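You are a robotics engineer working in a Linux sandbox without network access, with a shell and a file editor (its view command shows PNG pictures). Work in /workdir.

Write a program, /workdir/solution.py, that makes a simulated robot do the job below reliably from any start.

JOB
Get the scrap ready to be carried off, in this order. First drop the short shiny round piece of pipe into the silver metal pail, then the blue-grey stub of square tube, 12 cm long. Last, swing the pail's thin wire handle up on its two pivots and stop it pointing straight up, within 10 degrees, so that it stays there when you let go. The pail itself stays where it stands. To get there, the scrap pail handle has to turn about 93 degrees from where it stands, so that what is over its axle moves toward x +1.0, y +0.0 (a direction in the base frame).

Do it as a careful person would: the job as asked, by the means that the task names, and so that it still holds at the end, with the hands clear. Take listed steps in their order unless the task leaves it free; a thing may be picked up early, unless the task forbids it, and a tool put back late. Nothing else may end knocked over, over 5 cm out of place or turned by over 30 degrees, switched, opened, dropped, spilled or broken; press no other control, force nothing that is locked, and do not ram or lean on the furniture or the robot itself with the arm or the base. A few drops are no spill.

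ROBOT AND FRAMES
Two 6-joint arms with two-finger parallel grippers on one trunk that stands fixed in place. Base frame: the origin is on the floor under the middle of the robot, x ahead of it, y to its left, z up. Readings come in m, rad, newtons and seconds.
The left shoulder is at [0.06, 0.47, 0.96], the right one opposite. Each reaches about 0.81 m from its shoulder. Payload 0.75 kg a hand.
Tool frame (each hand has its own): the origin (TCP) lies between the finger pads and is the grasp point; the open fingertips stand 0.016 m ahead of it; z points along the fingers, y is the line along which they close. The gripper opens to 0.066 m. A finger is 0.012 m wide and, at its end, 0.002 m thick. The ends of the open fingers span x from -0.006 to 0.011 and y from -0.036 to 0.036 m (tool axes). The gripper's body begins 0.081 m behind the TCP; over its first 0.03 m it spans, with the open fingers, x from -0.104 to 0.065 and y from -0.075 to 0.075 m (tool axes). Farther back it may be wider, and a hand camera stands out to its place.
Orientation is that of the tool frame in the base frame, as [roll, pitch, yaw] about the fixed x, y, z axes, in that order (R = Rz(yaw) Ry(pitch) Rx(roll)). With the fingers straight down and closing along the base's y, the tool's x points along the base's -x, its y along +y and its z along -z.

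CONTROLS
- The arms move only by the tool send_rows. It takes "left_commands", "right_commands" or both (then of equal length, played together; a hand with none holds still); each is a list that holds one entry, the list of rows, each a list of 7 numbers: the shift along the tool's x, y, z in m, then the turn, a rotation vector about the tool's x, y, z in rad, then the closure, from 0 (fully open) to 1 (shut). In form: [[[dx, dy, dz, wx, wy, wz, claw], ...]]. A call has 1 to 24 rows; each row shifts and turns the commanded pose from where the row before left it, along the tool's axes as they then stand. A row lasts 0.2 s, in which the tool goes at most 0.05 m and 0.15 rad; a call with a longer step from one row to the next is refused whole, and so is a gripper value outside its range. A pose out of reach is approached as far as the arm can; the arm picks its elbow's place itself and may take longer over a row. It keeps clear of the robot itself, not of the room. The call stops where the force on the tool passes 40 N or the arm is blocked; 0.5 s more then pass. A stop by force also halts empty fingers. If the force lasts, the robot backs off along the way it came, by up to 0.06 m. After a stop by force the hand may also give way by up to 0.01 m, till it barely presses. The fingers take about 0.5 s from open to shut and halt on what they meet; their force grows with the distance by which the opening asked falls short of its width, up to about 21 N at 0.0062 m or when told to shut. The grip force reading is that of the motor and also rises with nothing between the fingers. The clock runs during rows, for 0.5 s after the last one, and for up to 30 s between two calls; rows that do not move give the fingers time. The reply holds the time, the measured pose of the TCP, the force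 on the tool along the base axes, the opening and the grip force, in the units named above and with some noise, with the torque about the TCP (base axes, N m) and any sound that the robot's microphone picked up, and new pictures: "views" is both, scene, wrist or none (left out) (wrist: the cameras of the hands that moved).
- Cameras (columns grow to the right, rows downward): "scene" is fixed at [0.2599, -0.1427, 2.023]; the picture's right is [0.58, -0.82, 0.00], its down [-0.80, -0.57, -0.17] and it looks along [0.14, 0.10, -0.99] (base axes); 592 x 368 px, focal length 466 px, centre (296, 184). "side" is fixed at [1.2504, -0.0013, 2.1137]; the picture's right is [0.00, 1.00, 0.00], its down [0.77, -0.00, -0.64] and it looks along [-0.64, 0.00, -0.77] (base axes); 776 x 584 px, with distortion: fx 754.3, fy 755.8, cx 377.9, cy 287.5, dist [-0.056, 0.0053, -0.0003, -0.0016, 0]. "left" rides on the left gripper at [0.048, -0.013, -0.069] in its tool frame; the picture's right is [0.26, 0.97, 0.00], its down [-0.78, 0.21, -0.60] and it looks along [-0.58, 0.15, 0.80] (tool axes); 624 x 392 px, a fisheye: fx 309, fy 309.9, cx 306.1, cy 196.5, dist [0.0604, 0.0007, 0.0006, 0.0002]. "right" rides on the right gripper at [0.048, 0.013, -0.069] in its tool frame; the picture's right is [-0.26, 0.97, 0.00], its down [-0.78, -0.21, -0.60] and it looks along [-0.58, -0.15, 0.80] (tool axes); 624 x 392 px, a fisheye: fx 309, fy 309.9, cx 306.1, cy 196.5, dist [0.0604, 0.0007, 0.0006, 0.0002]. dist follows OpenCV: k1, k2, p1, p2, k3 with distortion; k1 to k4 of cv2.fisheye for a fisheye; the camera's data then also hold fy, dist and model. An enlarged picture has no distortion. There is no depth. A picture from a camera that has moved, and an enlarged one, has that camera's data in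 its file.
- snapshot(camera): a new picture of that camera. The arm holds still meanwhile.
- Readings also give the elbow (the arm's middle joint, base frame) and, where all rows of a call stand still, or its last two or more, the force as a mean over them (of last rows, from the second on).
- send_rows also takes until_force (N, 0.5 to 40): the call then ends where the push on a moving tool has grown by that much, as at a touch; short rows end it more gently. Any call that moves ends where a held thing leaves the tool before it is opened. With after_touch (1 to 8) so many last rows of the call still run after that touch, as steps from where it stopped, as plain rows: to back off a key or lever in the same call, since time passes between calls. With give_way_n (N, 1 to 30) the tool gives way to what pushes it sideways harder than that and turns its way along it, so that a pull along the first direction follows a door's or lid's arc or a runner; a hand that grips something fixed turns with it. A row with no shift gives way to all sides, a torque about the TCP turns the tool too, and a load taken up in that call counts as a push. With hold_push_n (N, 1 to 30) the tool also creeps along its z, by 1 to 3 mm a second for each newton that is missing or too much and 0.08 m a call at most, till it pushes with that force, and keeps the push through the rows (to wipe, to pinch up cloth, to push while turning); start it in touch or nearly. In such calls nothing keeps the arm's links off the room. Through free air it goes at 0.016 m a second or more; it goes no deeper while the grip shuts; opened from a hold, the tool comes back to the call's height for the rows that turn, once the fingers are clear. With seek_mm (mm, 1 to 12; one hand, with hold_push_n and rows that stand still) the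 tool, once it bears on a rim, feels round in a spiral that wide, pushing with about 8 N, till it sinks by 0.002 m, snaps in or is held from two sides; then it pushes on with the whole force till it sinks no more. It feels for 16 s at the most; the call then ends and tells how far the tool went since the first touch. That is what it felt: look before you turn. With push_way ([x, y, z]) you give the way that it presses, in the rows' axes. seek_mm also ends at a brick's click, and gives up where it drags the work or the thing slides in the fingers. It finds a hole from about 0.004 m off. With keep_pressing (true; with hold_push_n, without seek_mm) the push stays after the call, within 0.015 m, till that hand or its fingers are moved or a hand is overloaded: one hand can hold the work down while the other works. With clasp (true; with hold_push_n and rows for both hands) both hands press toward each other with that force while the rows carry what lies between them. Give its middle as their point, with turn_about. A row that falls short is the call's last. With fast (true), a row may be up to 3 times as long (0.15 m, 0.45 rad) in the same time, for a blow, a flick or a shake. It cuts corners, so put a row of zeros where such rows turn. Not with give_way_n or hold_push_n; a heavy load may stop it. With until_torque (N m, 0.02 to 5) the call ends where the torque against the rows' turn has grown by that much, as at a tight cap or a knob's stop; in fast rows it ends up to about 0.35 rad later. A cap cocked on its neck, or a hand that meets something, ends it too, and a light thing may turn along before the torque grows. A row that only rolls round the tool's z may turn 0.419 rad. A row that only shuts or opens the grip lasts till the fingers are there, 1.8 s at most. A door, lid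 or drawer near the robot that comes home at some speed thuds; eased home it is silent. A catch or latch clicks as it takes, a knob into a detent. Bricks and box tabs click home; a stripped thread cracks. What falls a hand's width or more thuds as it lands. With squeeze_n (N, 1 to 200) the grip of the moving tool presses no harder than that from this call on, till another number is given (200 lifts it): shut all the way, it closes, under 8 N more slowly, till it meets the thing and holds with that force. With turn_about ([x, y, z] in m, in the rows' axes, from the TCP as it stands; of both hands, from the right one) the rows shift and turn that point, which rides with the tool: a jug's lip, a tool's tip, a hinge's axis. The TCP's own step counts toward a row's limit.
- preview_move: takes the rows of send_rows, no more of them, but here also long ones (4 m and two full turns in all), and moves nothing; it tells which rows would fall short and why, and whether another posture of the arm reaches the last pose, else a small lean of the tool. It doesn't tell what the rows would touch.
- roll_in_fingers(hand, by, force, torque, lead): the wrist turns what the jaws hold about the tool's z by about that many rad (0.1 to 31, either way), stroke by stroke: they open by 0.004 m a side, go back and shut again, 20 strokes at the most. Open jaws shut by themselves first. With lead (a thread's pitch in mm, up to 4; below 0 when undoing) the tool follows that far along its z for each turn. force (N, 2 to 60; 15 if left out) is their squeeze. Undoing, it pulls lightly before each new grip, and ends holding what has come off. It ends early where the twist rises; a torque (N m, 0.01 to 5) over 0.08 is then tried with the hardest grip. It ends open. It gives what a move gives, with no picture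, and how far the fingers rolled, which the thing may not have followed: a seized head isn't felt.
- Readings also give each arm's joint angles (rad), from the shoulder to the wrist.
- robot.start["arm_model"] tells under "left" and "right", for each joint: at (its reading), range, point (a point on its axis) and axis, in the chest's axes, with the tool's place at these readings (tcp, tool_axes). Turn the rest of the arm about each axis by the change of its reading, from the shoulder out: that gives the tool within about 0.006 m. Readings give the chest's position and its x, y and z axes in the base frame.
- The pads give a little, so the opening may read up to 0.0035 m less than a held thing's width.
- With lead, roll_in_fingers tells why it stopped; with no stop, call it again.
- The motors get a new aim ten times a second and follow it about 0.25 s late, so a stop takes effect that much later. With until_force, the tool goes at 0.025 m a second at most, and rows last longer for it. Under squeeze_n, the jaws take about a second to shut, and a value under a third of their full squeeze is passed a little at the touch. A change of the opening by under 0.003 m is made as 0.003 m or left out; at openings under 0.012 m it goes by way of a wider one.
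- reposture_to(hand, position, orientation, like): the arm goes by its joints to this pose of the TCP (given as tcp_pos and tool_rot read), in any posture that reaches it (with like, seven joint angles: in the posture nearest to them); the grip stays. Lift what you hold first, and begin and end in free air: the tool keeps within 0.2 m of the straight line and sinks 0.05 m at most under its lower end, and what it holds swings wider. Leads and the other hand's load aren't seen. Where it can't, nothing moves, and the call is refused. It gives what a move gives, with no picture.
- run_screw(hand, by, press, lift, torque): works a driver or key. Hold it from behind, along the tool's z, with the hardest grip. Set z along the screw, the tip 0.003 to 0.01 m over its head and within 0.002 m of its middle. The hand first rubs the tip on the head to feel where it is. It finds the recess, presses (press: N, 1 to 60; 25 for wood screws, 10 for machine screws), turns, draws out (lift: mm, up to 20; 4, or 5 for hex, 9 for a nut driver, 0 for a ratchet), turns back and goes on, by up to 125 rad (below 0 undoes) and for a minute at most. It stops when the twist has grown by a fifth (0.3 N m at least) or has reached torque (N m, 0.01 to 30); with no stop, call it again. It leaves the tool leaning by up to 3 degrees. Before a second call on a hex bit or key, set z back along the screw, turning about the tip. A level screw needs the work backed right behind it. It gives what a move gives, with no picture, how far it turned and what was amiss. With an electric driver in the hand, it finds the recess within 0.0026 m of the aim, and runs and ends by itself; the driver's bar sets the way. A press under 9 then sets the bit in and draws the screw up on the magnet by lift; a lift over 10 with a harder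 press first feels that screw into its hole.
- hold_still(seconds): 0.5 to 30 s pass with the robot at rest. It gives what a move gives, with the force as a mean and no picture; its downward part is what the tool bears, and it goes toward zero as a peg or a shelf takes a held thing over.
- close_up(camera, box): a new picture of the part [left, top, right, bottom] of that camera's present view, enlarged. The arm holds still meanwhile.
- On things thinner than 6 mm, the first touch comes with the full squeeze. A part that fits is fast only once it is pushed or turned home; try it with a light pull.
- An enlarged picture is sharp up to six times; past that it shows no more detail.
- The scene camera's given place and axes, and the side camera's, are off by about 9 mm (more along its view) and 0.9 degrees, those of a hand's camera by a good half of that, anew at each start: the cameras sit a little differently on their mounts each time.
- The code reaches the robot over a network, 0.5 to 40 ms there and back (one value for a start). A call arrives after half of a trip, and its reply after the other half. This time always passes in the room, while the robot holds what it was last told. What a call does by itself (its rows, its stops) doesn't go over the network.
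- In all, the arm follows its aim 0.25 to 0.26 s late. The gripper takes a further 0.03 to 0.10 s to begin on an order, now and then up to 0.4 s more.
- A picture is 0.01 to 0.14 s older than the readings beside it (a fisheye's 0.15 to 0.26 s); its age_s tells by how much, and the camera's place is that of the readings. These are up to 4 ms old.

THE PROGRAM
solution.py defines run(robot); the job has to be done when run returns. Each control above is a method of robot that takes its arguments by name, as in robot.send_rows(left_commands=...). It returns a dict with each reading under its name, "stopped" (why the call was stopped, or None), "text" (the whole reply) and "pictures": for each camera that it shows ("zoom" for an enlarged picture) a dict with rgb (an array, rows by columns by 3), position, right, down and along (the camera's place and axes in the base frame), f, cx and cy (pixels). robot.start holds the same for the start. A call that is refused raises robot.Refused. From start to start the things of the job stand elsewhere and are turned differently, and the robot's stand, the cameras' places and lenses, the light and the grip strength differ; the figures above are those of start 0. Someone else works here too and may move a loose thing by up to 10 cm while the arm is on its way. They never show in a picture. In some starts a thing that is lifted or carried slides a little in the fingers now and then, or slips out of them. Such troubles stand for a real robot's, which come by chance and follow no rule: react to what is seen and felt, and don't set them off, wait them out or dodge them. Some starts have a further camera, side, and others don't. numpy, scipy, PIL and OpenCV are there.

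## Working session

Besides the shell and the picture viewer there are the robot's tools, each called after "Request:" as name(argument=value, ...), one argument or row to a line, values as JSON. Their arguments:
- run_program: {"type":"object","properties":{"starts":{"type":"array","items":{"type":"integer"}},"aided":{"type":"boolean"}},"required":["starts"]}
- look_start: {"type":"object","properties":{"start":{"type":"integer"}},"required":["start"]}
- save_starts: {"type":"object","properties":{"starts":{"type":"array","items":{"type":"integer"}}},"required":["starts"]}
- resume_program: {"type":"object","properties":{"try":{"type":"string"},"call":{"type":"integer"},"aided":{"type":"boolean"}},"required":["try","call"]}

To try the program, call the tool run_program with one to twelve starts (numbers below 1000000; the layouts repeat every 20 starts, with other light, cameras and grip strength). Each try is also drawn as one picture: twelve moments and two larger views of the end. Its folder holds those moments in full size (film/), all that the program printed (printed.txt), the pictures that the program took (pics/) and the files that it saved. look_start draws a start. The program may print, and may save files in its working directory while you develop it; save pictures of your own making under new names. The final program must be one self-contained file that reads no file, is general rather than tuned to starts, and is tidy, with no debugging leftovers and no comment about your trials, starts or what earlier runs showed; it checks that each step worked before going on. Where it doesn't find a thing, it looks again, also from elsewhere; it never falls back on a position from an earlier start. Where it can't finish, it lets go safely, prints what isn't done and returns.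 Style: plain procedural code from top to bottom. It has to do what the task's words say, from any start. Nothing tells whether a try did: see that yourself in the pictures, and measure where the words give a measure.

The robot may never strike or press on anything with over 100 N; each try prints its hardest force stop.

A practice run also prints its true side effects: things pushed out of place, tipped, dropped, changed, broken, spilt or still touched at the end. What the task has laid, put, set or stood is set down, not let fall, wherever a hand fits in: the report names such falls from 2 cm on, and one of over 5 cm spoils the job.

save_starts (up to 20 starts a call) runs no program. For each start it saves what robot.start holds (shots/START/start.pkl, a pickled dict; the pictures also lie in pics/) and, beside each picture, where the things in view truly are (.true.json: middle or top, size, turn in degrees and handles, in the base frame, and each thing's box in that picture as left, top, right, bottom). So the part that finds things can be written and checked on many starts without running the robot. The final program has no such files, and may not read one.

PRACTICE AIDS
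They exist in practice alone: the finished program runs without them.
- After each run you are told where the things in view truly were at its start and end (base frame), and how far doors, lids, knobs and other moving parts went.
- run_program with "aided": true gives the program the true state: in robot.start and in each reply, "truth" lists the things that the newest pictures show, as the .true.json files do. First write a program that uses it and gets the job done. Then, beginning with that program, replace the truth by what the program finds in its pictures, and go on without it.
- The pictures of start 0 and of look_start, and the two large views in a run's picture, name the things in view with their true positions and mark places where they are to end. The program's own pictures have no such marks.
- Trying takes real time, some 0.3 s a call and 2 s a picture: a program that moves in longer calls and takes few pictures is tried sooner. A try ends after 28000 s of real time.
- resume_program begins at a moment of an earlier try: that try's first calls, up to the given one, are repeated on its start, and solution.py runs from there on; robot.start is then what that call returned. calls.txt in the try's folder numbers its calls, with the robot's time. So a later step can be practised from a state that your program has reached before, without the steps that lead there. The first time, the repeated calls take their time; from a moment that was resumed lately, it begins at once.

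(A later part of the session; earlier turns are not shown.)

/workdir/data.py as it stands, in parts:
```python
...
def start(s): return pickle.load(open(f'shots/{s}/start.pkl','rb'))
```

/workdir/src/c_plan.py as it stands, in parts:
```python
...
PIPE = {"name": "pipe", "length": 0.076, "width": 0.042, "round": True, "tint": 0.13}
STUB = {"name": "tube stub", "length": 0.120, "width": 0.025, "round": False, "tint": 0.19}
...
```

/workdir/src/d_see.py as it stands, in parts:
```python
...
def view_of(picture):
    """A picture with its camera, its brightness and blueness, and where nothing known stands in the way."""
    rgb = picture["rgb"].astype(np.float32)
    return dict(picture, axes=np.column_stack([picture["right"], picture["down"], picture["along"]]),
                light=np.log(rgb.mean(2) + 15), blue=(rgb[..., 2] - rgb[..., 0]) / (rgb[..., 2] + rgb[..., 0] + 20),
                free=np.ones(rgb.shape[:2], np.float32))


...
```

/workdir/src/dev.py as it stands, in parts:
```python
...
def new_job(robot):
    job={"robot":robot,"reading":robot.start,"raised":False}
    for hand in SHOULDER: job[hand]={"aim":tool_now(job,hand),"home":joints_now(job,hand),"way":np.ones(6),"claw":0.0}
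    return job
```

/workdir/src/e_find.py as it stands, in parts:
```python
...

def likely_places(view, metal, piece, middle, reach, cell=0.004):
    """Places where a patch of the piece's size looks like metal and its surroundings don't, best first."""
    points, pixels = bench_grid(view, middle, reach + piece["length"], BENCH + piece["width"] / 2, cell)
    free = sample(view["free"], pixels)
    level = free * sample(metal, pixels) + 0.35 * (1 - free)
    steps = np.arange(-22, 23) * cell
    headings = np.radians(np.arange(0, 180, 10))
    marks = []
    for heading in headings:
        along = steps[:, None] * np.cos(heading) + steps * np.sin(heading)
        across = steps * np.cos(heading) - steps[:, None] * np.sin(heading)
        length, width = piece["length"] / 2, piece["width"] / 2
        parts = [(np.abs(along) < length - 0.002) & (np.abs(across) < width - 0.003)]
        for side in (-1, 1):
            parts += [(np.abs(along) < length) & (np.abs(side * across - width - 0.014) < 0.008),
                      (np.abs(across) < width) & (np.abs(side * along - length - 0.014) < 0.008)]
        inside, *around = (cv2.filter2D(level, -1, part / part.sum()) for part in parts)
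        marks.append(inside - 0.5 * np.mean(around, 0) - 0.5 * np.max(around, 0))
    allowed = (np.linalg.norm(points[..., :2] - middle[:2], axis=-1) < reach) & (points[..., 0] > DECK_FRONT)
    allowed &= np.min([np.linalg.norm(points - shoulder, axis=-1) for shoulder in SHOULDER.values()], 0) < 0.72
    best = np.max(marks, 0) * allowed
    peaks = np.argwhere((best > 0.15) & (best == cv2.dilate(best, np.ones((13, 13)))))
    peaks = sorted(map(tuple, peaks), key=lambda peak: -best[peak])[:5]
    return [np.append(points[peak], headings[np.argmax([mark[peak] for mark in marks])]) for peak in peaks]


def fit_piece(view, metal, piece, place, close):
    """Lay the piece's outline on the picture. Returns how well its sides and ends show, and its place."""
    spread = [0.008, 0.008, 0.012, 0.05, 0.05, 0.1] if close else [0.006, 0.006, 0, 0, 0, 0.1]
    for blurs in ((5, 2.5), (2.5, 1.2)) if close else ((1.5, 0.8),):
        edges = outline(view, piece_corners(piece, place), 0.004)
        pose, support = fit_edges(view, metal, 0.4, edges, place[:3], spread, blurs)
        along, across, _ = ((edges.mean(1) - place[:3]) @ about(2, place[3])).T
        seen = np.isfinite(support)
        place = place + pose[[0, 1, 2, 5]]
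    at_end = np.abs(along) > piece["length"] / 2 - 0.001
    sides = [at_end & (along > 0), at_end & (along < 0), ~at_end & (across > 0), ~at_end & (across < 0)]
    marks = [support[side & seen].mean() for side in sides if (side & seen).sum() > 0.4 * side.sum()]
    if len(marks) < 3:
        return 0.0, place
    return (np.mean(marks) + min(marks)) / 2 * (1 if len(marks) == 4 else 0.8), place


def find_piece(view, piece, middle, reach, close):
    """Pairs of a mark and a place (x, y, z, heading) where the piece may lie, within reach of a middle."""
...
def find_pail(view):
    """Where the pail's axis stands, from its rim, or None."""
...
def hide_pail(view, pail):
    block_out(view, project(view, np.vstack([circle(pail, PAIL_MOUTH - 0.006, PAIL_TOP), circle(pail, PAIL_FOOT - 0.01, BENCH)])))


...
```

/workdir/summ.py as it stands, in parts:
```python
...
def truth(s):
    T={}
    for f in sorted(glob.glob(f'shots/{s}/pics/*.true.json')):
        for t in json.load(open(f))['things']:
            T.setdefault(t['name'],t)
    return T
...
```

```bash
cd /workdir && cat src/f_job.py; cat src/dev.py; cat trace.py; cat build.sh
```

```text
# ---------------------------------------------------------------- looking round

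def fixed_view(job, camera):
    return view_of(job["robot"].snapshot(camera=camera)["pictures"][camera])


def locate_pail(job):
    """Find where the pail stands now."""
    for camera in ("scene", "scene", "side"):
        pail = find_pail(fixed_view(job, camera)) if camera in job["robot"].start["pictures"] else None
        if pail is not None:
            job["pail"] = pail
            return
    raise Trouble("the pail is not to be seen")


def look_into_pail(job):
    """An enlarged view of the pail from above, and where the pail stands in it."""
    scene = view_of(job["robot"].start["pictures"]["scene"])
    for _ in range(2):
        pixels = project(scene, circle(job["pail"], 0.19, PAIL_TOP))
        box = np.append(np.maximum(pixels.min(0), 0), np.minimum(pixels.max(0), scene["light"].shape[::-1]))
        view = view_of(job["robot"].close_up(camera="scene", box=box.astype(int).tolist())["pictures"]["zoom"])
        pail = find_pail(view)
        if pail is not None:
            job["pail"] = pail
            return view, pail
        locate_pail(job)
    raise Trouble("the pail's inside is not to be seen")


def park(job, hand):
    if np.abs(joints_now(job, hand) - job[hand]["home"]).max() > 0.1:
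        travel(job, hand, job[hand]["home"])


def bench_views(job):
    """Views of the bench: first from the fixed cameras, then from the hands, carried round the pail."""
    for camera in ("scene", "side"):
        if camera in job["robot"].start["pictures"]:
            yield fixed_view(job, camera)
    for hand, side in (("left", 1), ("right", -1)):
        follow(job, hand, [], look=True)
        yield hand_view(job, hand)
        for ahead, aside, heading in ((-0.18, 0.26, 0.0), (-0.08, 0.3, -0.9), (-0.08, 0.3, 0.9)):
            point = np.append(job["pail"] + [ahead, side * aside], 1.08)
            joints = joints_for(hand, point, about(2, side * heading) @ about(1, np.pi))
            if within_range(joints) and strain(joints) < 0.2 and clearance(job, hand, joints) > 0.05:
                travel(job, hand, joints, look=True)
                yield hand_view(job, hand)
                yield fixed_view(job, "scene")
        park(job, hand)


def look_for(job, piece, least, misses):
    """The piece's likeliest place, or None. Places where a close look showed nothing count for less."""
    best, best_place = least, None
    for view in bench_views(job):
        hide_pail(view, job["pail"])
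        for mark, place in find_piece(view, piece, job["pail"], 0.55, close=False):
            mark -= 0.15 * sum(np.linalg.norm(place[:2] - miss[:2]) < 0.04 for miss in misses)
            if mark > best:
                best, best_place = mark, place
        if best_place is not None and best > 0.38:
            break
    for hand in SHOULDER:
        park(job, hand)
    return best_place


# ---------------------------------------------------------------- the scrap

def come_close(job, hand, piece, place):
    """Bring the open hand over the piece till two looks agree. Returns its place and the way to take it, or None."""
    back, seen_before = 0.1, False
    way = choose_grasp(job, piece, place, [hand])[1]
    for _ in range(8):
        point, axes = grasp_pose(piece, place, *way)
        travel(job, hand, joints_for(hand, point + back * axes @ BACK_OFF, axes), look=True)
        mark, seen = max(find_piece(hand_view(job, hand), piece, place, 0.13, close=True),
                         key=lambda found: found[0], default=(0, None))
        if mark < 0.42:
            if back > 0.1:
                return None
            back += 0.05
            continue
        shift, twist = seen[:3] - place[:3], (seen[3] - place[3] + np.pi / 2) % np.pi - np.pi / 2
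        place = np.append(seen[:3], place[3] + twist)
        if back < 0.1 and np.linalg.norm(shift) < 0.012 and abs(twist) < 0.12:
            return place, way
        stayed = np.linalg.norm(shift[:2]) < 0.045 and abs(twist) < 0.3
        if stayed and not seen_before:
            # The fixed camera errs alike for the piece and the pail beside it.
            job["pail"] = job["pail"] + shift[:2]
        if not (stayed and seen_before):
            way = choose_grasp(job, piece, place, [hand])[1]
        back, seen_before = 0.05 if stayed else 0.1, True
    raise Trouble("the %s does not lie still" % piece["name"])


def holds(job, hand, piece):
    return -0.007 < job["reading"][hand + "_grip_width"] - piece["width"] < 0.004


def carry_to_pail(job, hand, piece, place, way):
    """Take the piece and bring it over the pail's mouth; where that fails, lay it back."""
    load = load_balls(piece, way[0])
    point, axes = grasp_pose(piece, place, *way)
    slide(job, hand, point, axes)
    set_jaws(job, hand, 0)
    if not holds(job, hand, piece):
        raise Trouble("the fingers did not close on the " + piece["name"])
    try:
        slide(job, hand, point + 0.06 * UP, axes, step=0.025)
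        locate_pail(job)
        for _ in range(3):
            release = choose_release(job, hand, load)
            travel(job, hand, release[0], load)
            aimed_at = job["pail"]
            locate_pail(job)
            if np.linalg.norm(job["pail"] - aimed_at) < 0.015:
                sweep(job, hand, release[1:], step=0.02)
                return
        raise Trouble("the pail does not stand still")
    except Trouble:
        follow(job, hand, [], rest=2)
        if holds(job, hand, piece):
            travel(job, hand, joints_for(hand, point + 0.06 * UP, axes), load)
            slide(job, hand, point, axes)
        raise


def let_go(job, hand):
    """Open the hand, lift it clear if it is down at the bench, and park it."""
    set_jaws(job, hand, OPENING)
    point, axes = tool_now(job, hand)
    if point[2] < BENCH + 0.07:
        slide(job, hand, point + 0.06 * axes @ BACK_OFF, axes, step=0.025)
    park(job, hand)


def drop_into_pail(job, piece):
    floor = pail_floor(*look_into_pail(job))
    misses, over_mouth, reason = [], False, "it is not to be seen"
    for _ in range(8):
        place = look_for(job, piece, 0.47 if over_mouth else 0.2, misses)
        if place is None:
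            if over_mouth:
                # It left the hand over the mouth and is not on the bench: the pail's wall hides it.
                return
            break
        hand = None
        try:
            hand = choose_grasp(job, piece, place, list(SHOULDER))[0]
            found = come_close(job, hand, piece, place)
            if found:
                carry_to_pail(job, hand, piece, *found)
        except Trouble as trouble:
            found, reason = None, str(trouble)
            print("%s: %s" % (piece["name"], reason))
        if not found:
            misses.append(place)
        if hand:
            point = tool_now(job, hand)[0]
            over_mouth |= np.linalg.norm(point[:2] - job["pail"]) < PAIL_MOUTH
            let_go(job, hand)
        if floor_change(floor, pail_floor(*look_into_pail(job))) > 0.2 * piece["length"] * piece["width"]:
            return
    raise Trouble(reason)


# ---------------------------------------------------------------- the handle

# The fingertips have to pass outside the rim and yet reach under the lowered wire.
PINCH_RADIUS, PINCH_HEIGHT = 0.141, 0.015
FINGERTIP = np.array([0.0025, 0.0, TIP])
WIRE_SQUEEZE, WIRE_DEPTH = 5, 0.015
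CLEAR_OF_RIM = np.radians(70)


def look_at_side(job, hand, hinge, level, rough=False):
    """The pail's pose as this hand sees it, and the fingertips' place on the pail's axes."""
    for _ in range(2):
        pose = fit_pail(hand_view(job, hand), hinge, level, rough)
        if pose:
            point, axes = tool_now(job, hand)
            return (*pose, (point + axes @ FINGERTIP - pose[0]) @ pose[1])
        follow(job, hand, [], look=True)
        rough = True
    raise Trouble("the %s hand's camera does not make out the pail's side" % hand)


def pinch_lowered_wire(job, hand, attempt):
    """Pinch the lowered wire between the fingertips. Returns the fingertips' place on the pail's axes."""
    facing = tool_axes([1, 0, 0], UP if hand == "left" else -UP)
    hinge, level = np.append(job["pail"], PIVOT_HEIGHT), np.eye(3)

    def pose_at(radius):
        return hinge + level @ ([-radius, 0, PINCH_HEIGHT] - facing @ FINGERTIP), level @ facing

    travel(job, hand, joints_for(hand, *pose_at(0.24 + 0.015 * (attempt % 2))), look=True)
    hinge, level, tips = look_at_side(job, hand, hinge, level, rough=True)
    slide(job, hand, *pose_at(0.185), look=True)
    hinge, level, tips = look_at_side(job, hand, hinge, level)
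    wanted, lag = PINCH_RADIUS, 0.0
    for _ in range(6):
        for radius in (0.16, wanted - lag):
            slide(job, hand, *pose_at(radius), step=0.009, look=True)
            hinge, level, tips = look_at_side(job, hand, hinge, level)
        off = np.hypot(*tips[:2]) - wanted
        if abs(off) > 0.002:
            lag = np.clip(lag + 0.8 * off, -0.005, 0.005)
            continue
        set_jaws(job, hand, 0, squeeze_n=WIRE_SQUEEZE)
        follow(job, hand, [], rest=3)
        width = job["reading"][hand + "_grip_width"]
        if 0.0015 < width < 0.007:
            return tips
        set_jaws(job, hand, OPENING)
        wanted += 0.002 if width > 0.004 else -0.002
    raise Trouble("the fingers did not get hold of the wire")


def on_arc(arc, angles, depth):
    """Joint angles that hold the wire this deep in the fingers, at these leans of the handle."""
    angles = np.asarray(angles, float)
    axes = about(2, np.clip(1 - angles / CLEAR_OF_RIM, 0, 1)[..., None][..., 0] * arc["yaw"]) @ arc["axes"]
    wire = arc["hinge"] + HANDLE_REACH * np.stack([-np.sin(angles), 0 * angles, np.cos(angles)], -1)
    return joints_for(arc["hand"], wire + (depth - TIP) * axes[..., 2], axes)


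def lift_off_rim(job, hand, tips):
    """Lift the pinched wire over the rim and slide the fingers farther round it. Returns the arc it swings on."""
    point, axes = tool_now(job, hand)
    arc = {"hand": hand, "axes": axes, "hinge": point + TIP * axes[:, 2] - tips * [1, 0, 1]}
    # The hand turns toward the pail's middle on the way up, as far as eases the arm's reach.
    yaws = np.radians(np.arange(0, 31, 5)) * (-1 if hand == "left" else 1)
    joints = np.array([on_arc(dict(arc, yaw=yaw), np.linspace(CLEAR_OF_RIM, -0.1, 8), WIRE_DEPTH) for yaw in yaws])
    cost = np.max(strain(joints) + np.maximum(STRETCHED_ELBOW + 0.25 - joints[..., 2], 0), 1) + 0.1 * np.abs(yaws)
    arc["yaw"] = yaws[np.argmin(np.nan_to_num(cost, nan=np.inf))]
    angle = np.arccos(tips[2] / HANDLE_REACH)
    sweep(job, hand, on_arc(arc, np.linspace(angle, CLEAR_OF_RIM, 5)[1:], HANDLE_REACH * np.sin(angle) + tips[0]))
    set_jaws(job, hand, 0.016)
    sweep(job, hand, on_arc(arc, [CLEAR_OF_RIM], WIRE_DEPTH), step=0.005)
    return arc


def swing_upright(job, arc, angle):
    """Grip the wire that lies between the fingers and swing it till the fixed camera shows it upright."""
    hand = arc["hand"]
    set_jaws(job, hand, 0, squeeze_n=WIRE_SQUEEZE)
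    follow(job, hand, [], rest=3)
    if not 0.0008 < job["reading"][hand + "_grip_width"] < 0.007:
        raise Trouble("the wire is not between the fingers")
    job["raised"] = True
    sweep(job, hand, on_arc(arc, np.linspace(angle, 0, int(abs(angle) / 0.08) + 2)[1:], WIRE_DEPTH), step=0.015)
    for _ in range(3):
        angle = handle_angle(*look_into_pail(job))
        if angle is None or abs(angle) < np.radians(4.5):
            return
        arc["hinge"] = arc["hinge"] + [np.clip(HANDLE_REACH * np.sin(angle), -0.02, 0.02), 0, 0]
        sweep(job, hand, on_arc(arc, [0.0], WIRE_DEPTH), step=0.006)


def leave_handle(job, hand):
    """Open the hand, draw it straight back from the wire and park it."""
    set_jaws(job, hand, OPENING)
    point, axes = tool_now(job, hand)
    if np.linalg.norm(point[:2] - job["pail"]) < 0.2:
        slide(job, hand, point - [0.03 + 0.07 * (point[0] > job["pail"][0] - 0.07), 0, 0], axes, step=0.02)
    park(job, hand)


def raise_handle(job):
    arc, angle, reason = None, None, "it does not stay upright"
    locate_pail(job)
    hand = "left" if job["pail"][1] > 0.025 else "right"
    for attempt in range(5):
        try:
            if angle is None or arc is None:
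                job["raised"] = False
                arc, angle = lift_off_rim(job, hand, pinch_lowered_wire(job, hand, attempt)), CLEAR_OF_RIM
            else:
                travel(job, hand, on_arc(arc, angle, -0.07))
                slide(job, hand, *arm_at(hand, on_arc(arc, angle, WIRE_DEPTH))[:2])
            swing_upright(job, arc, angle)
        except Trouble as trouble:
            reason = str(trouble)
            print("handle: " + reason)
        leave_handle(job, hand)
        angle = handle_angle(*look_into_pail(job))
        if angle is not None and abs(angle) < np.radians(7):
            return
    raise Trouble(reason)


# ---------------------------------------------------------------- the job

def run(robot):
    job = {"robot": robot, "reading": robot.start, "raised": False}
    for hand in SHOULDER:
        job[hand] = {"aim": tool_now(job, hand), "home": joints_now(job, hand), "way": np.ones(6), "claw": 0.0}
        measure_mount(job, hand)
    to_do = ["drop the pipe into the pail", "drop the tube stub into the pail", "stand the handle upright"]
    try:
        locate_pail(job)
        for piece in (PIPE, STUB):
            drop_into_pail(job, piece)
            print("done: " + to_do.pop(0))
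        raise_handle(job)
        print("done: " + to_do.pop(0))
    except (Trouble, robot.Refused) as trouble:
        for hand in SHOULDER:
            set_jaws(job, hand, OPENING)
        print("not done: %s (%s)" % ("; ".join(to_do), trouble))

import pickle,functools
np.set_printoptions(precision=4,suppress=True,linewidth=200)
LOG=[];K={}
def keep(tag,r,**k): LOG.append((tag,dict(r,**k)))
def save(): pickle.dump(LOG,open('log.pkl','wb'))
def tr(r): return {t['name']:t for t in r.get('truth',[])}
def new_job(robot):
    job={"robot":robot,"reading":robot.start,"raised":False}
    for hand in SHOULDER: job[hand]={"aim":tool_now(job,hand),"home":joints_now(job,hand),"way":np.ones(6),"claw":0.0}
    return job

def wrap(name,say):
    f=globals()[name]
    def g(*a,**k):
        r=f(*a,**k); m=say(r,*a,**k)
        if m: print('   ',m)
        return r
    globals()[name]=g
def small(v): return {k:x for k,x in v.items() if k not in('light','blue')}
def s_piece(r,view,piece,middle,reach,close):
    keep('piece',dict(view=dict(small(view),free=view['free'].astype(np.uint8)),piece=piece,middle=middle,reach=reach,close=close,found=r))
    r=sorted(r,key=lambda f:-f[0])
    return '%s %s '%(piece['name'],'close' if close else 'far')+' | '.join('%.2f %s %.0f'%(m,(p[:3]*1000).round().astype(int),np.degrees(p[3])) for m,p in r[:2 if len(r)>1 and r[1][0]>.3 else 1])
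wrap('find_piece',s_piece)
wrap('floor_change',lambda r,a,b:(keep('floor',dict(a=a,b=b)),'floor %.0f mm2'%(r*1e6))[1])
wrap('handle_angle',lambda r,v,p:(keep('zoom',dict(pictures={'zoom':small(v)})),'angle %s %.2f'%(None if r is None else np.degrees(r).round(1),DEBUG[0]))[1])
def s_side(r,job,hand,*a,**k): return 'tips %s min %.2f'%((np.array([np.hypot(*r[2][:2]),*r[2][1:]])*1000).round(1),DEBUG[0][1:7].min())
wrap('look_at_side',s_side)
wrap('fit_pail',lambda r,v,h,l,rough:None if r else (keep('nofit',dict(view=small(v),hinge=h,level=l)),'NOFIT %s'%DEBUG)[1])
wrap('set_jaws',lambda r,job,hand,w,**k:None if w else '%s shut %.4f t %.0f F %s'%(hand,r,job['reading']['time'],job['reading'][hand+'_wrist_force']))
FMAX=[0]
def s_follow(r,job,hand,*a,**k):
    F=np.linalg.norm(job['reading'][hand+'_wrist_force']); FMAX[0]=max(FMAX[0],F)
    if r: return 'STOP %s at %s q %s'%(r[:90],tool_now(job,hand)[0],joints_now(job,hand).round(2))
wrap('follow',s_follow)
wrap('lift_off_rim',lambda r,*a:'yaw %.0f'%np.degrees(r['yaw']))
_run=run
def run(robot):
    keep('start',robot.start)
    try: _run(robot)
    finally: save(); print('    Fmax %.0f'%FMAX[0])
#!/bin/sh
cat src/[a-f]_*.py src/dev.py "$@" > solution.py
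```

```bash
cd /workdir && cat t_scene.py; echo ----; cat data.py; echo ----; cat devlib.py; echo ----; cat summ.py; echo ---; cat t_f0.py; ls runs | tail -30; ls runs/014_* | head -40
```

```text
from devlib import *
from summ import truth
import sys
cams=sys.argv[1].split(','); ims=[]; rows=[]
for s in range(*map(int,sys.argv[2:4])):
    st=start(s); T=truth(s); t0=time.time(); job=new_job(type('R',(),{'start':st}))
    pail=find_pail(view_of(st['pictures']['scene'])); true=np.array(T['scrap pail']['centre'][:2]); m=DEBUG[0]
    out='%3d pail %3.0f %.2f'%(s,np.linalg.norm(pail-true)*1000,m)
    for piece,n in((PIPE,'pipe offcut'),(STUB,'marked tube stub')):
        out+=' || '+n[:4]; t=T[n]
        for cam in cams:
            if cam not in st['pictures']: continue
            v=hand_view(job,cam) if cam in SHOULDER else view_of(st['pictures'][cam]); hide_pail(v,pail)
            F=find_piece(v,piece,pail,.55,False)
            good=[f for f in F if np.linalg.norm(f[1][:2]-t['centre'][:2])<.06]; bad=[f[0] for f in F if np.linalg.norm(f[1][:2]-t['centre'][:2])>=.06]
            g=max(good,key=lambda f:f[0],default=None)
            out+=' |%s %s / %.2f'%(cam[:2],'%.2f %2.0f %3.0f'%(g[0],np.linalg.norm(g[1][:2]-t['centre'][:2])*1000,(np.degrees(g[1][3])-t['yaw']+90)%180-90) if g else '   -       ',max(bad,default=0))
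    print(out,'%.1fs'%(time.time()-t0))
----
import pickle,glob,re
def logs(pat='runs/01*'):
    for d in sorted(glob.glob(pat),key=lambda d:(d[:8],int(d.split('start')[1]))):
        try: yield d,pickle.load(open(d+'/log.pkl','rb'))
        except FileNotFoundError: pass
def start(s): return pickle.load(open(f'shots/{s}/start.pkl','rb'))
----
import os
exec(''.join(open('src/'+f).read() for f in sorted(os.listdir('src')) if f[1]=='_' and f[0]<'z')+open('src/dev.py').read())
from data import *; from mont import mont
import time
def draw(view,edges,col=(0,255,255),im=None,k=1,sup=None):
    if im is None: im=cv2.resize(view['rgb'][...,::-1],None,fx=k,fy=k,interpolation=cv2.INTER_CUBIC)
    for i,(a,b) in enumerate(project(view,edges)):
        if max(abs(a).max(),abs(b).max())>3000: continue
        c=col if sup is None or sup[i]>.2 else (0,0,255)
        m=(a+b)/2
        cv2.circle(im,tuple(np.round((m*k-.5)*16).astype(int)),14,c,-1,cv2.LINE_AA,4)
    return im
def pose_of(r,h): return np.array(r[h+'_tcp_pos']),Rotation.from_euler('xyz',r[h+'_tool_rot']).as_matrix()
----
import pickle,json,glob,sys
import numpy as np
def truth(s):
    T={}
    for f in sorted(glob.glob(f'shots/{s}/pics/*.true.json')):
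        for t in json.load(open(f))['things']:
            T.setdefault(t['name'],t)
    return T
if __name__=='__main__':
  for s in map(int,sys.argv[1:]):
    st=pickle.load(open(f'shots/{s}/start.pkl','rb'))
    T=truth(s)
    print('==',s,list(st['pictures']),st['pictures']['scene']['position'],st['pictures']['scene']['f'],st['pictures']['scene']['rgb'].shape,st['left_tcp_pos'],st['right_tcp_pos'],st['chest position'])
    for n,t in T.items():
        if n in('pipe offcut','scrap pail','marked tube stub'): print('   ',n,t['centre'],t['size'],t['yaw'],t['tilt'],t['foot_top_z'])
        elif n=='scrap pail handle': print('   ',n,{k:v for k,v in t.items() if k not in('name','box','moves')})
    print('    others',[(n,t['centre'][:2]) for n,t in T.items() if n not in ('pipe offcut','scrap pail','marked tube stub','scrap pail handle')])
---
from devlib import *
ims=[]
for d,L in logs(os.sys.argv[1]):
    F=[r for t,r in L if t=='floor']
    a,b=F[-1]['a'],F[-1]['b']
    g=lambda x:np.clip(np.exp(x)-15,0,255).astype(np.uint8)
    im=cv2.resize(cv2.cvtColor(np.hstack([g(F[0]['a']),g(a),g(b)]),cv2.COLOR_GRAY2BGR),None,fx=1.5,fy=1.5)
    cv2.putText(im,d[14:]+' %.0f'%(floor_change(a,b)*1e6),(2,14),0,.5,(0,255,255),1); ims.append(im)
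cv2.imwrite('v/m0.png',mont(ims,3))
011_start11
011_start12
011_start13
011_start14
011_start2
011_start5
011_start6
011_start7
011_start8
011_start9
012_start0
012_start13
012_start2
012_start6
013_start100
013_start101
013_start102
013_start103
014_start104
014_start105
014_start106
014_start107
014_start108
014_start109
014_start110
014_start111
014_start112
014_start113
014_start114
014_start115
runs/014_start104:
calls.txt
film
film.png
log.pkl
pics
printed.txt
solution.py

runs/014_start105:
calls.txt
film
film.png
log.pkl
pics
printed.txt
solution.py

runs/014_start106:
calls.txt
film
film.png
log.pkl
pics
printed.txt
solution.py

runs/014_start107:
calls.txt
film
film.png
log.pkl
pics
printed.txt
solution.py

runs/014_start108:
calls.txt
film
film.png
```

Request:
save_starts(
  starts=[40,41,42,43,44,45,46,47,48,49,50,51,52,53,54,55,56,57,58,59],
)

```text
shots/40: start.pkl, pics/000_scene.true.json, pics/000_right.true.json, pics/000_left.true.json, pics/000_side.true.json
shots/41: start.pkl, pics/000_scene.true.json, pics/000_right.true.json, pics/000_left.true.json, pics/000_side.true.json
shots/42: start.pkl, pics/000_scene.true.json, pics/000_right.true.json, pics/000_left.true.json, pics/000_side.true.json
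shots/43: start.pkl, pics/000_scene.true.json, pics/000_right.true.json, pics/000_left.true.json, pics/000_side.true.json
shots/44: start.pkl, pics/000_scene.true.json, pics/000_right.true.json, pics/000_left.true.json, pics/000_side.true.json
shots/45: start.pkl, pics/000_scene.true.json, pics/000_right.true.json, pics/000_left.true.json, pics/000_side.true.json
shots/46: start.pkl, pics/000_scene.true.json, pics/000_right.true.json, pics/000_left.true.json, pics/000_side.true.json
shots/47: start.pkl, pics/000_scene.true.json, pics/000_right.true.json, pics/000_left.true.json, pics/000_side.true.json
shots/48: start.pkl, pics/000_scene.true.json, pics/000_right.true.json, pics/000_left.true.json, pics/000_side.true.json
shots/49: start.pkl, pics/000_scene.true.json, pics/000_right.true.json, pics/000_left.true.json, pics/000_side.true.json
shots/50: start.pkl, pics/000_scene.true.json, pics/000_right.true.json, pics/000_left.true.json, pics/000_side.true.json
shots/51: start.pkl, pics/000_scene.true.json, pics/000_right.true.json, pics/000_left.true.json, pics/000_side.true.json
shots/52: start.pkl, pics/000_scene.true.json, pics/000_right.true.json, pics/000_left.true.json, pics/000_side.true.json
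shots/53: start.pkl, pics/000_scene.true.json, pics/000_right.true.json, pics/000_left.true.json, pics/000_side.true.json
shots/54: start.pkl, pics/000_scene.true.json, pics/000_right.true.json, pics/000_left.true.json, pics/000_side.true.json
shots/55: start.pkl, pics/000_scene.true.json, pics/000_right.true.json, pics/000_left.true.json, pics/000_side.true.json
shots/56: start.pkl, pics/000_scene.true.json, pics/000_right.true.json, pics/000_left.true.json, pics/000_side.true.json
shots/57: start.pkl, pics/000_scene.true.json, pics/000_right.true.json, pics/000_left.true.json, pics/000_side.true.json
shots/58: start.pkl, pics/000_scene.true.json, pics/000_right.true.json, pics/000_left.true.json, pics/000_side.true.json
shots/59: start.pkl, pics/000_scene.true.json, pics/000_right.true.json, pics/000_left.true.json, pics/000_side.true.json
```

```bash
cd /workdir && cat > t_iso.py <<'EOF'
from devlib import *
from summ import truth
import sys,re
src=open('src/e_find.py').read()
# variant of likely_places that also gives its mark
s=src[src.index('def likely_places'):src.index('def fit_piece')].replace("return [np.append(points[peak], headings[np.argmax([mark[peak] for mark in marks])]) for peak in peaks]","ISO[:]=[best[p] for p in peaks]\n    return [np.append(points[peak], headings[np.argmax([mark[peak] for mark in marks])]) for peak in peaks]")
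ISO=[];exec(s)
rows=[]
for s in range(0,60):
    st=start(s); T=truth(s); job=new_job(type('R',(),{'start':st}))
    pail=find_pail(view_of(st['pictures']['scene']))
    for piece,n in((PIPE,'pipe offcut'),(STUB,'marked tube stub')):
        t=T[n]
        for cam in ('scene','side'):
            if cam not in st['pictures']: continue
            v=view_of(st['pictures'][cam]); hide_pail(v,pail)
            F=find_piece(v,piece,pail,.55,False)
            for (m,p),iso in zip(F,ISO):
                near=min(T,key=lambda k:np.linalg.norm(p[:2]-T[k].get('centre',[9,9])[:2]))
                rows.append((s,piece['name'],cam,m,iso,p,np.linalg.norm(p[:2]-t['centre'][:2])<.05,near))
            if not any(r[6] for r in rows if r[:3]==(s,piece['name'],cam)): print('missed',s,piece['name'],cam,t['centre'])
pickle.dump(rows,open('iso.pkl','wb'))
for name in('pipe','tube stub'):
  for cam in('scene','side'):
    R=[r for r in rows if r[1]==name and r[2]==cam]
    G=np.array([r[3:5] for r in R if r[6]]); B=sorted([r for r in R if not r[6]],key=lambda r:-r[3])
    print(name,cam,len(G),'true mark',np.percentile(G[:,0],[0,5,20,50,100]).round(2),'iso',np.percentile(G[:,1],[0,5,20,50,100]).round(2))
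    for r in B[:8]: print('     false',r[0],'%.2f iso %.2f'%r[3:5],r[5][:2].round(2),r[7])
EOF
time python3 t_iso.py
```

```text
missed 0 pipe scene [0.464, 0.14, 0.821]
missed 0 pipe side [0.464, 0.14, 0.821]
missed 0 tube stub scene [0.43, -0.29, 0.812]
missed 0 tube stub side [0.43, -0.29, 0.812]
missed 1 pipe scene [0.421, 0.235, 0.821]
missed 1 pipe side [0.421, 0.235, 0.821]
missed 1 tube stub scene [0.33, -0.24, 0.812]
missed 1 tube stub side [0.33, -0.24, 0.812]
missed 2 pipe scene [0.353, 0.315, 0.821]
missed 2 pipe side [0.353, 0.315, 0.821]
missed 2 tube stub scene [0.38, -0.14, 0.812]
missed 2 tube stub side [0.38, -0.14, 0.812]
missed 3 pipe scene [0.508, 0.261, 0.821]
missed 3 pipe side [0.508, 0.261, 0.821]
missed 3 tube stub scene [0.38, -0.19, 0.812]
missed 3 tube stub side [0.38, -0.19, 0.812]
missed 4 pipe scene [0.393, 0.156, 0.821]
missed 4 pipe side [0.393, 0.156, 0.821]
missed 4 tube stub scene [0.38, -0.29, 0.812]
missed 4 tube stub side [0.38, -0.29, 0.812]
missed 5 pipe scene [0.317, 0.198, 0.821]
missed 5 pipe side [0.317, 0.198, 0.821]
missed 5 tube stub scene [0.38, -0.19, 0.812]
missed 5 tube stub side [0.38, -0.19, 0.812]
missed 6 pipe scene [0.268, 0.226, 0.821]
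missed 6 pipe side [0.268, 0.226, 0.821]
missed 6 tube stub scene [0.33, -0.24, 0.812]
missed 6 tube stub side [0.33, -0.24, 0.812]
missed 7 pipe scene [0.398, 0.178, 0.821]
missed 7 pipe side [0.398, 0.178, 0.821]
missed 7 tube stub scene [0.43, -0.29, 0.812]
missed 7 tube stub side [0.43, -0.29, 0.812]
missed 8 pipe scene [0.455, 0.22, 0.821]
missed 8 pipe side [0.455, 0.22, 0.821]
missed 8 tube stub scene [0.33, -0.24, 0.812]
missed 8 tube stub side [0.33, -0.24, 0.812]
missed 9 pipe scene [0.522, 0.267, 0.821]
missed 9 pipe side [0.522, 0.267, 0.821]
missed 9 tube stub scene [0.38, -0.19, 0.812]
missed 9 tube stub side [0.38, -0.19, 0.812]
missed 10 pipe scene [0.398, 0.237, 0.821]
missed 10 pipe side [0.398, 0.237, 0.821]
missed 10 tube stub scene [0.33, -0.24, 0.812]
missed 10 tube stub side [0.33, -0.24, 0.812]
missed 11 pipe scene [0.403, 0.148, 0.821]
missed 11 pipe side [0.403, 0.148, 0.821]
missed 11 tube stub scene [0.38, -0.29, 0.812]
missed 11 tube stub side [0.38, -0.29, 0.812]
missed 12 pipe scene [0.437, 0.223, 0.821]
missed 12 pipe side [0.437, 0.223, 0.821]
missed 12 tube stub scene [0.33, -0.24, 0.812]
missed 12 tube stub side [0.33, -0.24, 0.812]
missed 13 pipe scene [0.377, 0.124, 0.821]
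missed 13 pipe side [0.377, 0.124, 0.821]
missed 13 tube stub scene [0.43, -0.29, 0.812]
missed 13 tube stub side [0.43, -0.29, 0.812]
missed 14 pipe scene [0.535, 0.247, 0.821]
missed 14 pipe side [0.535, 0.247, 0.821]
missed 14 tube stub scene [0.43, -0.19, 0.812]
missed 14 tube stub side [0.43, -0.19, 0.812]
missed 15 pipe scene [0.346, 0.294, 0.821]
missed 15 pipe side [0.346, 0.294, 0.821]
missed 15 tube stub scene [0.33, -0.14, 0.812]
missed 15 tube stub side [0.33, -0.14, 0.812]
missed 16 pipe scene [0.378, 0.157, 0.821]
missed 16 pipe side [0.378, 0.157, 0.821]
missed 16 tube stub scene [0.38, -0.29, 0.812]
missed 16 tube stub side [0.38, -0.29, 0.812]
missed 17 pipe scene [0.462, 0.174, 0.821]
missed 17 pipe side [0.462, 0.174, 0.821]
missed 17 tube stub scene [0.38, -0.29, 0.812]
missed 17 tube stub side [0.38, -0.29, 0.812]
missed 18 pipe scene [0.377, 0.2, 0.821]
missed 18 pipe side [0.377, 0.2, 0.821]
missed 18 tube stub scene [0.33, -0.24, 0.812]
missed 18 tube stub side [0.33, -0.24, 0.812]
missed 19 pipe scene [0.339, 0.161, 0.821]
missed 19 pipe side [0.339, 0.161, 0.821]
missed 19 tube stub scene [0.38, -0.19, 0.812]
missed 19 tube stub side [0.38, -0.19, 0.812]
missed 20 pipe scene [0.464, 0.14, 0.821]
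missed 20 pipe side [0.464, 0.14, 0.821]
missed 20 tube stub scene [0.43, -0.29, 0.812]
missed 20 tube stub side [0.43, -0.29, 0.812]
missed 21 pipe scene [0.421, 0.235, 0.821]
missed 21 pipe side [0.421, 0.235, 0.821]
missed 21 tube stub scene [0.33, -0.24, 0.812]
missed 21 tube stub side [0.33, -0.24, 0.812]
missed 22 pipe scene [0.353, 0.315, 0.821]
missed 22 pipe side [0.353, 0.315, 0.821]
missed 22 tube stub scene [0.38, -0.14, 0.812]
missed 22 tube stub side [0.38, -0.14, 0.812]
missed 23 pipe scene [0.508, 0.261, 0.821]
missed 23 pipe side [0.508, 0.261, 0.821]
missed 23 tube stub scene [0.38, -0.19, 0.812]
missed 23 tube stub side [0.38, -0.19, 0.812]
missed 24 pipe scene [0.393, 0.156, 0.821]
missed 24 pipe side [0.393, 0.156, 0.821]
missed 24 tube stub scene [0.38, -0.29, 0.812]
missed 24 tube stub side [0.38, -0.29, 0.812]
missed 25 pipe scene [0.317, 0.198, 0.821]
missed 25 pipe side [0.317, 0.198, 0.821]
missed 25 tube stub scene [0.38, -0.19, 0.812]
missed 25 tube stub side [0.38, -0.19, 0.812]
missed 26 pipe scene [0.268, 0.226, 0.821]
missed 26 pipe side [0.268, 0.226, 0.821]
missed 26 tube stub scene [0.33, -0.24, 0.812]
missed 26 tube stub side [0.33, -0.24, 0.812]
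missed 27 pipe scene [0.398, 0.178, 0.821]
missed 27 pipe side [0.398, 0.178, 0.821]
missed 27 tube stub scene [0.43, -0.29, 0.812]
missed 27 tube stub side [0.43, -0.29, 0.812]
missed 28 pipe scene [0.455, 0.22, 0.821]
missed 28 pipe side [0.455, 0.22, 0.821]
missed 28 tube stub scene [0.33, -0.24, 0.812]
missed 28 tube stub side [0.33, -0.24, 0.812]
missed 29 pipe scene [0.522, 0.267, 0.821]
missed 29 pipe side [0.522, 0.267, 0.821]
missed 29 tube stub scene [0.38, -0.19, 0.812]
missed 29 tube stub side [0.38, -0.19, 0.812]
missed 30 pipe scene [0.398, 0.237, 0.821]
missed 30 pipe side [0.398, 0.237, 0.821]
missed 30 tube stub scene [0.33, -0.24, 0.812]
missed 30 tube stub side [0.33, -0.24, 0.812]
missed 31 pipe scene [0.403, 0.148, 0.821]
missed 31 pipe side [0.403, 0.148, 0.821]
missed 31 tube stub scene [0.38, -0.29, 0.812]
missed 31 tube stub side [0.38, -0.29, 0.812]
missed 32 pipe scene [0.437, 0.223, 0.821]
missed 32 pipe side [0.437, 0.223, 0.821]
missed 32 tube stub scene [0.33, -0.24, 0.812]
missed 32 tube stub side [0.33, -0.24, 0.812]
missed 33 pipe scene [0.377, 0.124, 0.821]
missed 33 pipe side [0.377, 0.124, 0.821]
missed 33 tube stub scene [0.43, -0.29, 0.812]
missed 33 tube stub side [0.43, -0.29, 0.812]
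missed 34 pipe scene [0.535, 0.247, 0.821]
missed 34 pipe side [0.535, 0.247, 0.821]
missed 34 tube stub scene [0.43, -0.19, 0.812]
missed 34 tube stub side [0.43, -0.19, 0.812]
missed 35 pipe scene [0.346, 0.294, 0.821]
missed 35 pipe side [0.346, 0.294, 0.821]
missed 35 tube stub scene [0.33, -0.14, 0.812]
missed 35 tube stub side [0.33, -0.14, 0.812]
missed 36 pipe scene [0.378, 0.157, 0.821]
missed 36 pipe side [0.378, 0.157, 0.821]
missed 36 tube stub scene [0.38, -0.29, 0.812]
missed 36 tube stub side [0.38, -0.29, 0.812]
missed 37 pipe scene [0.462, 0.174, 0.821]
missed 37 pipe side [0.462, 0.174, 0.821]
missed 37 tube stub scene [0.38, -0.29, 0.812]
missed 37 tube stub side [0.38, -0.29, 0.812]
missed 38 pipe scene [0.377, 0.2, 0.821]
missed 38 pipe side [0.377, 0.2, 0.821]
missed 38 tube stub scene [0.33, -0.24, 0.812]
missed 38 tube stub side [0.33, -0.24, 0.812]
missed 39 pipe scene [0.339, 0.161, 0.821]
missed 39 pipe side [0.339, 0.161, 0.821]
missed 39 tube stub scene [0.38, -0.19, 0.812]
missed 39 tube stub side [0.38, -0.19, 0.812]
missed 40 pipe scene [0.464, 0.14, 0.821]
missed 40 pipe side [0.464, 0.14, 0.821]
missed 40 tube stub scene [0.43, -0.29, 0.812]
missed 40 tube stub side [0.43, -0.29, 0.812]
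missed 41 pipe scene [0.421, 0.235, 0.821]
missed 41 pipe side [0.421, 0.235, 0.821]
missed 41 tube stub scene [0.33, -0.24, 0.812]
missed 41 tube stub side [0.33, -0.24, 0.812]
missed 42 pipe scene [0.353, 0.315, 0.821]
missed 42 pipe side [0.353, 0.315, 0.821]
missed 42 tube stub scene [0.38, -0.14, 0.812]
missed 42 tube stub side [0.38, -0.14, 0.812]
missed 43 pipe scene [0.508, 0.261, 0.821]
missed 43 pipe side [0.508, 0.261, 0.821]
missed 43 tube stub scene [0.38, -0.19, 0.812]
missed 43 tube stub side [0.38, -0.19, 0.812]
missed 44 pipe scene [0.393, 0.156, 0.821]
missed 44 pipe side [0.393, 0.156, 0.821]
missed 44 tube stub scene [0.38, -0.29, 0.812]
missed 44 tube stub side [0.38, -0.29, 0.812]
missed 45 pipe scene [0.317, 0.198, 0.821]
missed 45 pipe side [0.317, 0.198, 0.821]
missed 45 tube stub scene [0.38, -0.19, 0.812]
missed 45 tube stub side [0.38, -0.19, 0.812]
missed 46 pipe scene [0.268, 0.226, 0.821]
missed 46 pipe side [0.268, 0.226, 0.821]
missed 46 tube stub scene [0.33, -0.24, 0.812]
missed 46 tube stub side [0.33, -0.24, 0.812]
missed 47 pipe scene [0.398, 0.178, 0.821]
missed 47 pipe side [0.398, 0.178, 0.821]
missed 47 tube stub scene [0.43, -0.29, 0.812]
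missed 47 tube stub side [0.43, -0.29, 0.812]
missed 48 pipe scene [0.455, 0.22, 0.821]
missed 48 pipe side [0.455, 0.22, 0.821]
missed 48 tube stub scene [0.33, -0.24, 0.812]
missed 48 tube stub side [0.33, -0.24, 0.812]
missed 49 pipe scene [0.522, 0.267, 0.821]
missed 49 pipe side [0.522, 0.267, 0.821]
missed 49 tube stub scene [0.38, -0.19, 0.812]
missed 49 tube stub side [0.38, -0.19, 0.812]
missed 50 pipe scene [0.398, 0.237, 0.821]
missed 50 pipe side [0.398, 0.237, 0.821]
missed 50 tube stub scene [0.33, -0.24, 0.812]
missed 50 tube stub side [0.33, -0.24, 0.812]
missed 51 pipe scene [0.403, 0.148, 0.821]
missed 51 pipe side [0.403, 0.148, 0.821]
missed 51 tube stub scene [0.38, -0.29, 0.812]
missed 51 tube stub side [0.38, -0.29, 0.812]
missed 52 pipe scene [0.437, 0.223, 0.821]
missed 52 pipe side [0.437, 0.223, 0.821]
missed 52 tube stub scene [0.33, -0.24, 0.812]
missed 52 tube stub side [0.33, -0.24, 0.812]
missed 53 pipe scene [0.377, 0.124, 0.821]
missed 53 pipe side [0.377, 0.124, 0.821]
missed 53 tube stub scene [0.43, -0.29, 0.812]
missed 53 tube stub side [0.43, -0.29, 0.812]
missed 54 pipe scene [0.535, 0.247, 0.821]
missed 54 pipe side [0.535, 0.247, 0.821]
missed 54 tube stub scene [0.43, -0.19, 0.812]
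missed 54 tube stub side [0.43, -0.19, 0.812]
missed 55 pipe scene [0.346, 0.294, 0.821]
missed 55 pipe side [0.346, 0.294, 0.821]
missed 55 tube stub scene [0.33, -0.14, 0.812]
missed 55 tube stub side [0.33, -0.14, 0.812]
missed 56 pipe scene [0.378, 0.157, 0.821]
missed 56 pipe side [0.378, 0.157, 0.821]
missed 56 tube stub scene [0.38, -0.29, 0.812]
missed 56 tube stub side [0.38, -0.29, 0.812]
missed 57 pipe scene [0.462, 0.174, 0.821]
missed 57 pipe side [0.462, 0.174, 0.821]
missed 57 tube stub scene [0.38, -0.29, 0.812]
missed 57 tube stub side [0.38, -0.29, 0.812]
missed 58 pipe scene [0.377, 0.2, 0.821]
missed 58 pipe side [0.377, 0.2, 0.821]
missed 58 tube stub scene [0.33, -0.24, 0.812]
missed 58 tube stub side [0.33, -0.24, 0.812]
missed 59 pipe scene [0.339, 0.161, 0.821]
missed 59 pipe side [0.339, 0.161, 0.821]
missed 59 tube stub scene [0.38, -0.19, 0.812]
missed 59 tube stub side [0.38, -0.19, 0.812]Traceback (most recent call last):
  File "/workdir/t_iso.py", line 27, in <module>
    print(name,cam,len(G),'true mark',np.percentile(G[:,0],[0,5,20,50,100]).round(2),'iso',np.percentile(G[:,1],[0,5,20,50,100]).round(2))
                                                    ~^^^^^
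IndexError: too many indices for array: array is 1-dimensional, but 2 were indexed

real	2m34.743s
user	2m31.312s
sys	0m4.140s
```

```bash
cd /workdir && sed -i 's/^ISO=\[\];exec(s)/import devlib; ISO=devlib.ISO=[];exec(s,devlib.__dict__)/' t_iso.py && time python3 t_iso.py | head -70
```

```text
missed 12 tube stub side [0.33, -0.24, 0.812]
missed 18 pipe side [0.377, 0.2, 0.821]
missed 41 tube stub side [0.33, -0.24, 0.812]
missed 47 pipe side [0.398, 0.178, 0.821]
pipe scene 60 true mark [0.4  0.46 0.51 0.58 0.63] iso [0.45 0.51 0.67 0.83 0.95]
     false 53 0.31 iso 0.41 [ 0.41 -0.31] marked tube stub
     false 14 0.31 iso 0.44 [ 0.43 -0.21] marked tube stub
     false 6 0.30 iso 0.41 [ 0.61 -0.3 ] marked tube stub
     false 56 0.30 iso 0.49 [ 0.39 -0.31] marked tube stub
     false 56 0.29 iso 0.54 [ 0.39 -0.27] marked tube stub
     false 6 0.29 iso 0.42 [ 0.76 -0.44] marked tube stub
     false 3 0.29 iso 0.31 [ 0.66 -0.26] marked tube stub
     false 50 0.29 iso 0.41 [ 0.66 -0.21] scrap pail
pipe side 58 true mark [0.13 0.26 0.37 0.52 0.64] iso [0.39 0.46 0.57 0.74 0.96]
     false 1 0.47 iso 0.57 [ 0.33 -0.24] marked tube stub
     false 33 0.45 iso 0.52 [ 0.42 -0.29] marked tube stub
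     false 8 0.43 iso 0.48 [ 0.33 -0.25] marked tube stub
     false 17 0.40 iso 0.37 [ 0.37 -0.27] marked tube stub
     false 2 0.40 iso 0.46 [ 0.37 -0.15] marked tube stub
     false 8 0.40 iso 0.43 [ 0.33 -0.22] marked tube stub
     false 33 0.39 iso 0.44 [ 0.42 -0.27] marked tube stub
     false 16 0.39 iso 0.45 [ 0.37 -0.29] marked tube stub
tube stub scene 60 true mark [0.5  0.55 0.59 0.6  0.63] iso [0.56 0.76 0.79 0.82 0.89]
     false 56 0.46 iso 0.55 [ 0.72 -0.39] marked tube stub
     false 15 0.45 iso 0.54 [ 0.64 -0.22] marked tube stub
     false 12 0.45 iso 0.55 [ 0.62 -0.31] marked tube stub
     false 58 0.44 iso 0.50 [ 0.65 -0.32] marked tube stub
     false 57 0.44 iso 0.54 [ 0.68 -0.37] marked tube stub
     false 59 0.44 iso 0.53 [ 0.7  -0.25] marked tube stub
     false 25 0.44 iso 0.55 [ 0.69 -0.31] marked tube stub
     false 24 0.44 iso 0.46 [0.38 0.13] pipe offcut
tube stub side 58 true mark [0.2  0.26 0.44 0.58 0.61] iso [0.44 0.53 0.71 0.8  0.92]
     false 23 0.43 iso 0.53 [ 0.71 -0.27] marked tube stub
     false 39 0.41 iso 0.55 [ 0.68 -0.26] marked tube stub
     false 12 0.41 iso 0.51 [ 0.67 -0.19] scrap pail
     false 48 0.39 iso 0.53 [ 0.71 -0.37] marked tube stub
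     false 28 0.38 iso 0.56 [ 0.63 -0.25] scrap pail
     false 29 0.38 iso 0.62 [ 0.75 -0.32] marked tube stub
     false 35 0.37 iso 0.30 [0.38 0.28] pipe offcut
     false 21 0.37 iso 0.31 [0.4  0.24] pipe offcut
real	2m32.531s
user	2m29.335s
sys	0m3.983s
```

```bash
cd /workdir && python3 -c "
import cv2,numpy as np
ims=[cv2.resize(cv2.imread(f'shots/{s}/pics/000_scene.png'),None,fx=1.3,fy=1.3) for s in (56,15,12,24)]
h=min(i.shape[0] for i in ims);w=min(i.shape[1] for i in ims)
ims=[i[:h,:w] for i in ims]
cv2.imwrite('v/m0.png',np.vstack([np.hstack(ims[:2]),np.hstack(ims[2:])]))"; python3 summ.py 56 15 | cut -c1-400; cat runs/014_start107/printed.txt | head -50
```

```text
== 56 ['scene', 'right', 'left', 'side'] [0.1916 0.0578 2.0181] 433.1 (368, 592, 3) [0.3004, 0.4697, 1.1585] [0.3005, -0.4699, 1.158] [-0.0, -0.0, 0.96]
    pipe offcut [0.378, 0.157, 0.821] [0.076, 0.042, 0.042] 130.0 0 [0.8, 0.842]
    scrap pail [0.52, -0.05, 0.93] [0.28, 0.276, 0.26] -90.0 0 [0.8, 1.06]
    marked tube stub [0.38, -0.29, 0.812] [0.12, 0.025, 0.025] -90.0 0 [0.8, 0.825]
    scrap pail handle {'centre': [0.427, -0.05, 1.035], 'handles': [[0.374, -0.05, 1.032]], 'axis': [0.0, -1.0, 0.0], 'pivot': [0.52, -0.05, 1.04], 'now': 93.0, 'shut_open': [93.0, -93.0]}
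    others [('lid', [0.45, 0.57]), ('paint brush', [0.32, 0.55]), ('primer tin', [0.45, 0.57]), ('rag', [0.442, 0.356])]
== 15 ['scene', 'right', 'left', 'side'] [0.3116 0.0806 2.0302] 502.6 (368, 592, 3) [0.3008, 0.4701, 1.1578] [0.3007, -0.4698, 1.1578] [0.0001, 0.0, 0.9601]
    pipe offcut [0.346, 0.294, 0.821] [0.076, 0.042, 0.042] -13.0 0 [0.8, 0.842]
    scrap pail [0.47, 0.1, 0.93] [0.28, 0.276, 0.26] -90.0 0 [0.8, 1.06]
    marked tube stub [0.33, -0.14, 0.812] [0.12, 0.025, 0.025] -90.0 0 [0.8, 0.825]
    scrap pail handle {'centre': [0.377, 0.1, 1.035], 'handles': [[0.324, 0.1, 1.032]], 'axis': [0.0, -1.0, 0.0], 'pivot': [0.47, 0.1, 1.04], 'now': 93.0, 'shut_open': [93.0, -93.0]}
    others [('lid', [0.4, 0.72]), ('rag', [0.392, 0.506]), ('primer tin', [0.4, 0.72]), ('paint brush', [0.27, 0.7]), ('flat tube offcut', [0.543, -0.546])]
    pipe far 0.48 [395 180 821] 169
    pipe close 0.51 [392 185 817] 169
    pipe close 0.50 [397 188 819] 170
    left shut 0.0390 t 11 F [-8.6, 7.8, 2.1]
    floor 2612 mm2
done: drop the pipe into the pail
    tube stub far 0.62 [ 426 -292  812] 90 | 0.39 [ 758 -318  812] 153
    tube stub close 0.59 [ 434 -289  810] 91
    tube stub close 0.57 [ 432 -287  811] 91
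    right shut 0.0244 t 38 F [-4.8, -2.8, 4.5]
    floor 356 mm2
    tube stub far 0.36 [ 735 -367  812] 137 | 0.32 [ 733 -298  812] 50
    tube stub far 0.16 [555 309 812] 21
    tube stub far 0.11 [380 459 812] 143
    tube stub far 0.18 [513 259 812] 10
    tube stub far 0.39 [ 757 -318  812] 153 | 0.36 [ 735 -366  812] 137
    tube stub far 0.24 [314 -68 812] 91
    tube stub far 0.25 [ 766 -365  812] 140
    tube stub far 0.39 [ 757 -318  812] 153 | 0.35 [ 735 -366  812] 137
    tube stub far 0.21 [ 756 -292  812] 48
    tube stub far 0.39 [ 758 -318  812] 153 | 0.34 [ 735 -367  812] 137
    tube stub far 0.06 [ 273 -516  812] 10
    tube stub far 0.38 [ 757 -318  812] 153 | 0.37 [ 735 -366  812] 137
done: drop the tube stub into the pail
    tips [233.5 -28.6  10.6] min 0.54
    tips [187.3  -1.4  13. ] min 0.54
    tips [160.4   0.1  13.7] min 0.58
    tips [141.8   0.4  14. ] min 0.56
    right shut 0.0039 t 108 F [-4.0, -9.7, 1.0]
    yaw 25
    right shut 0.0021 t 118 F [-4.8, -12.8, 1.8]
    angle -0.6 0.62
    angle -3.4 0.70
done: stand the handle upright
    Fmax 30
```

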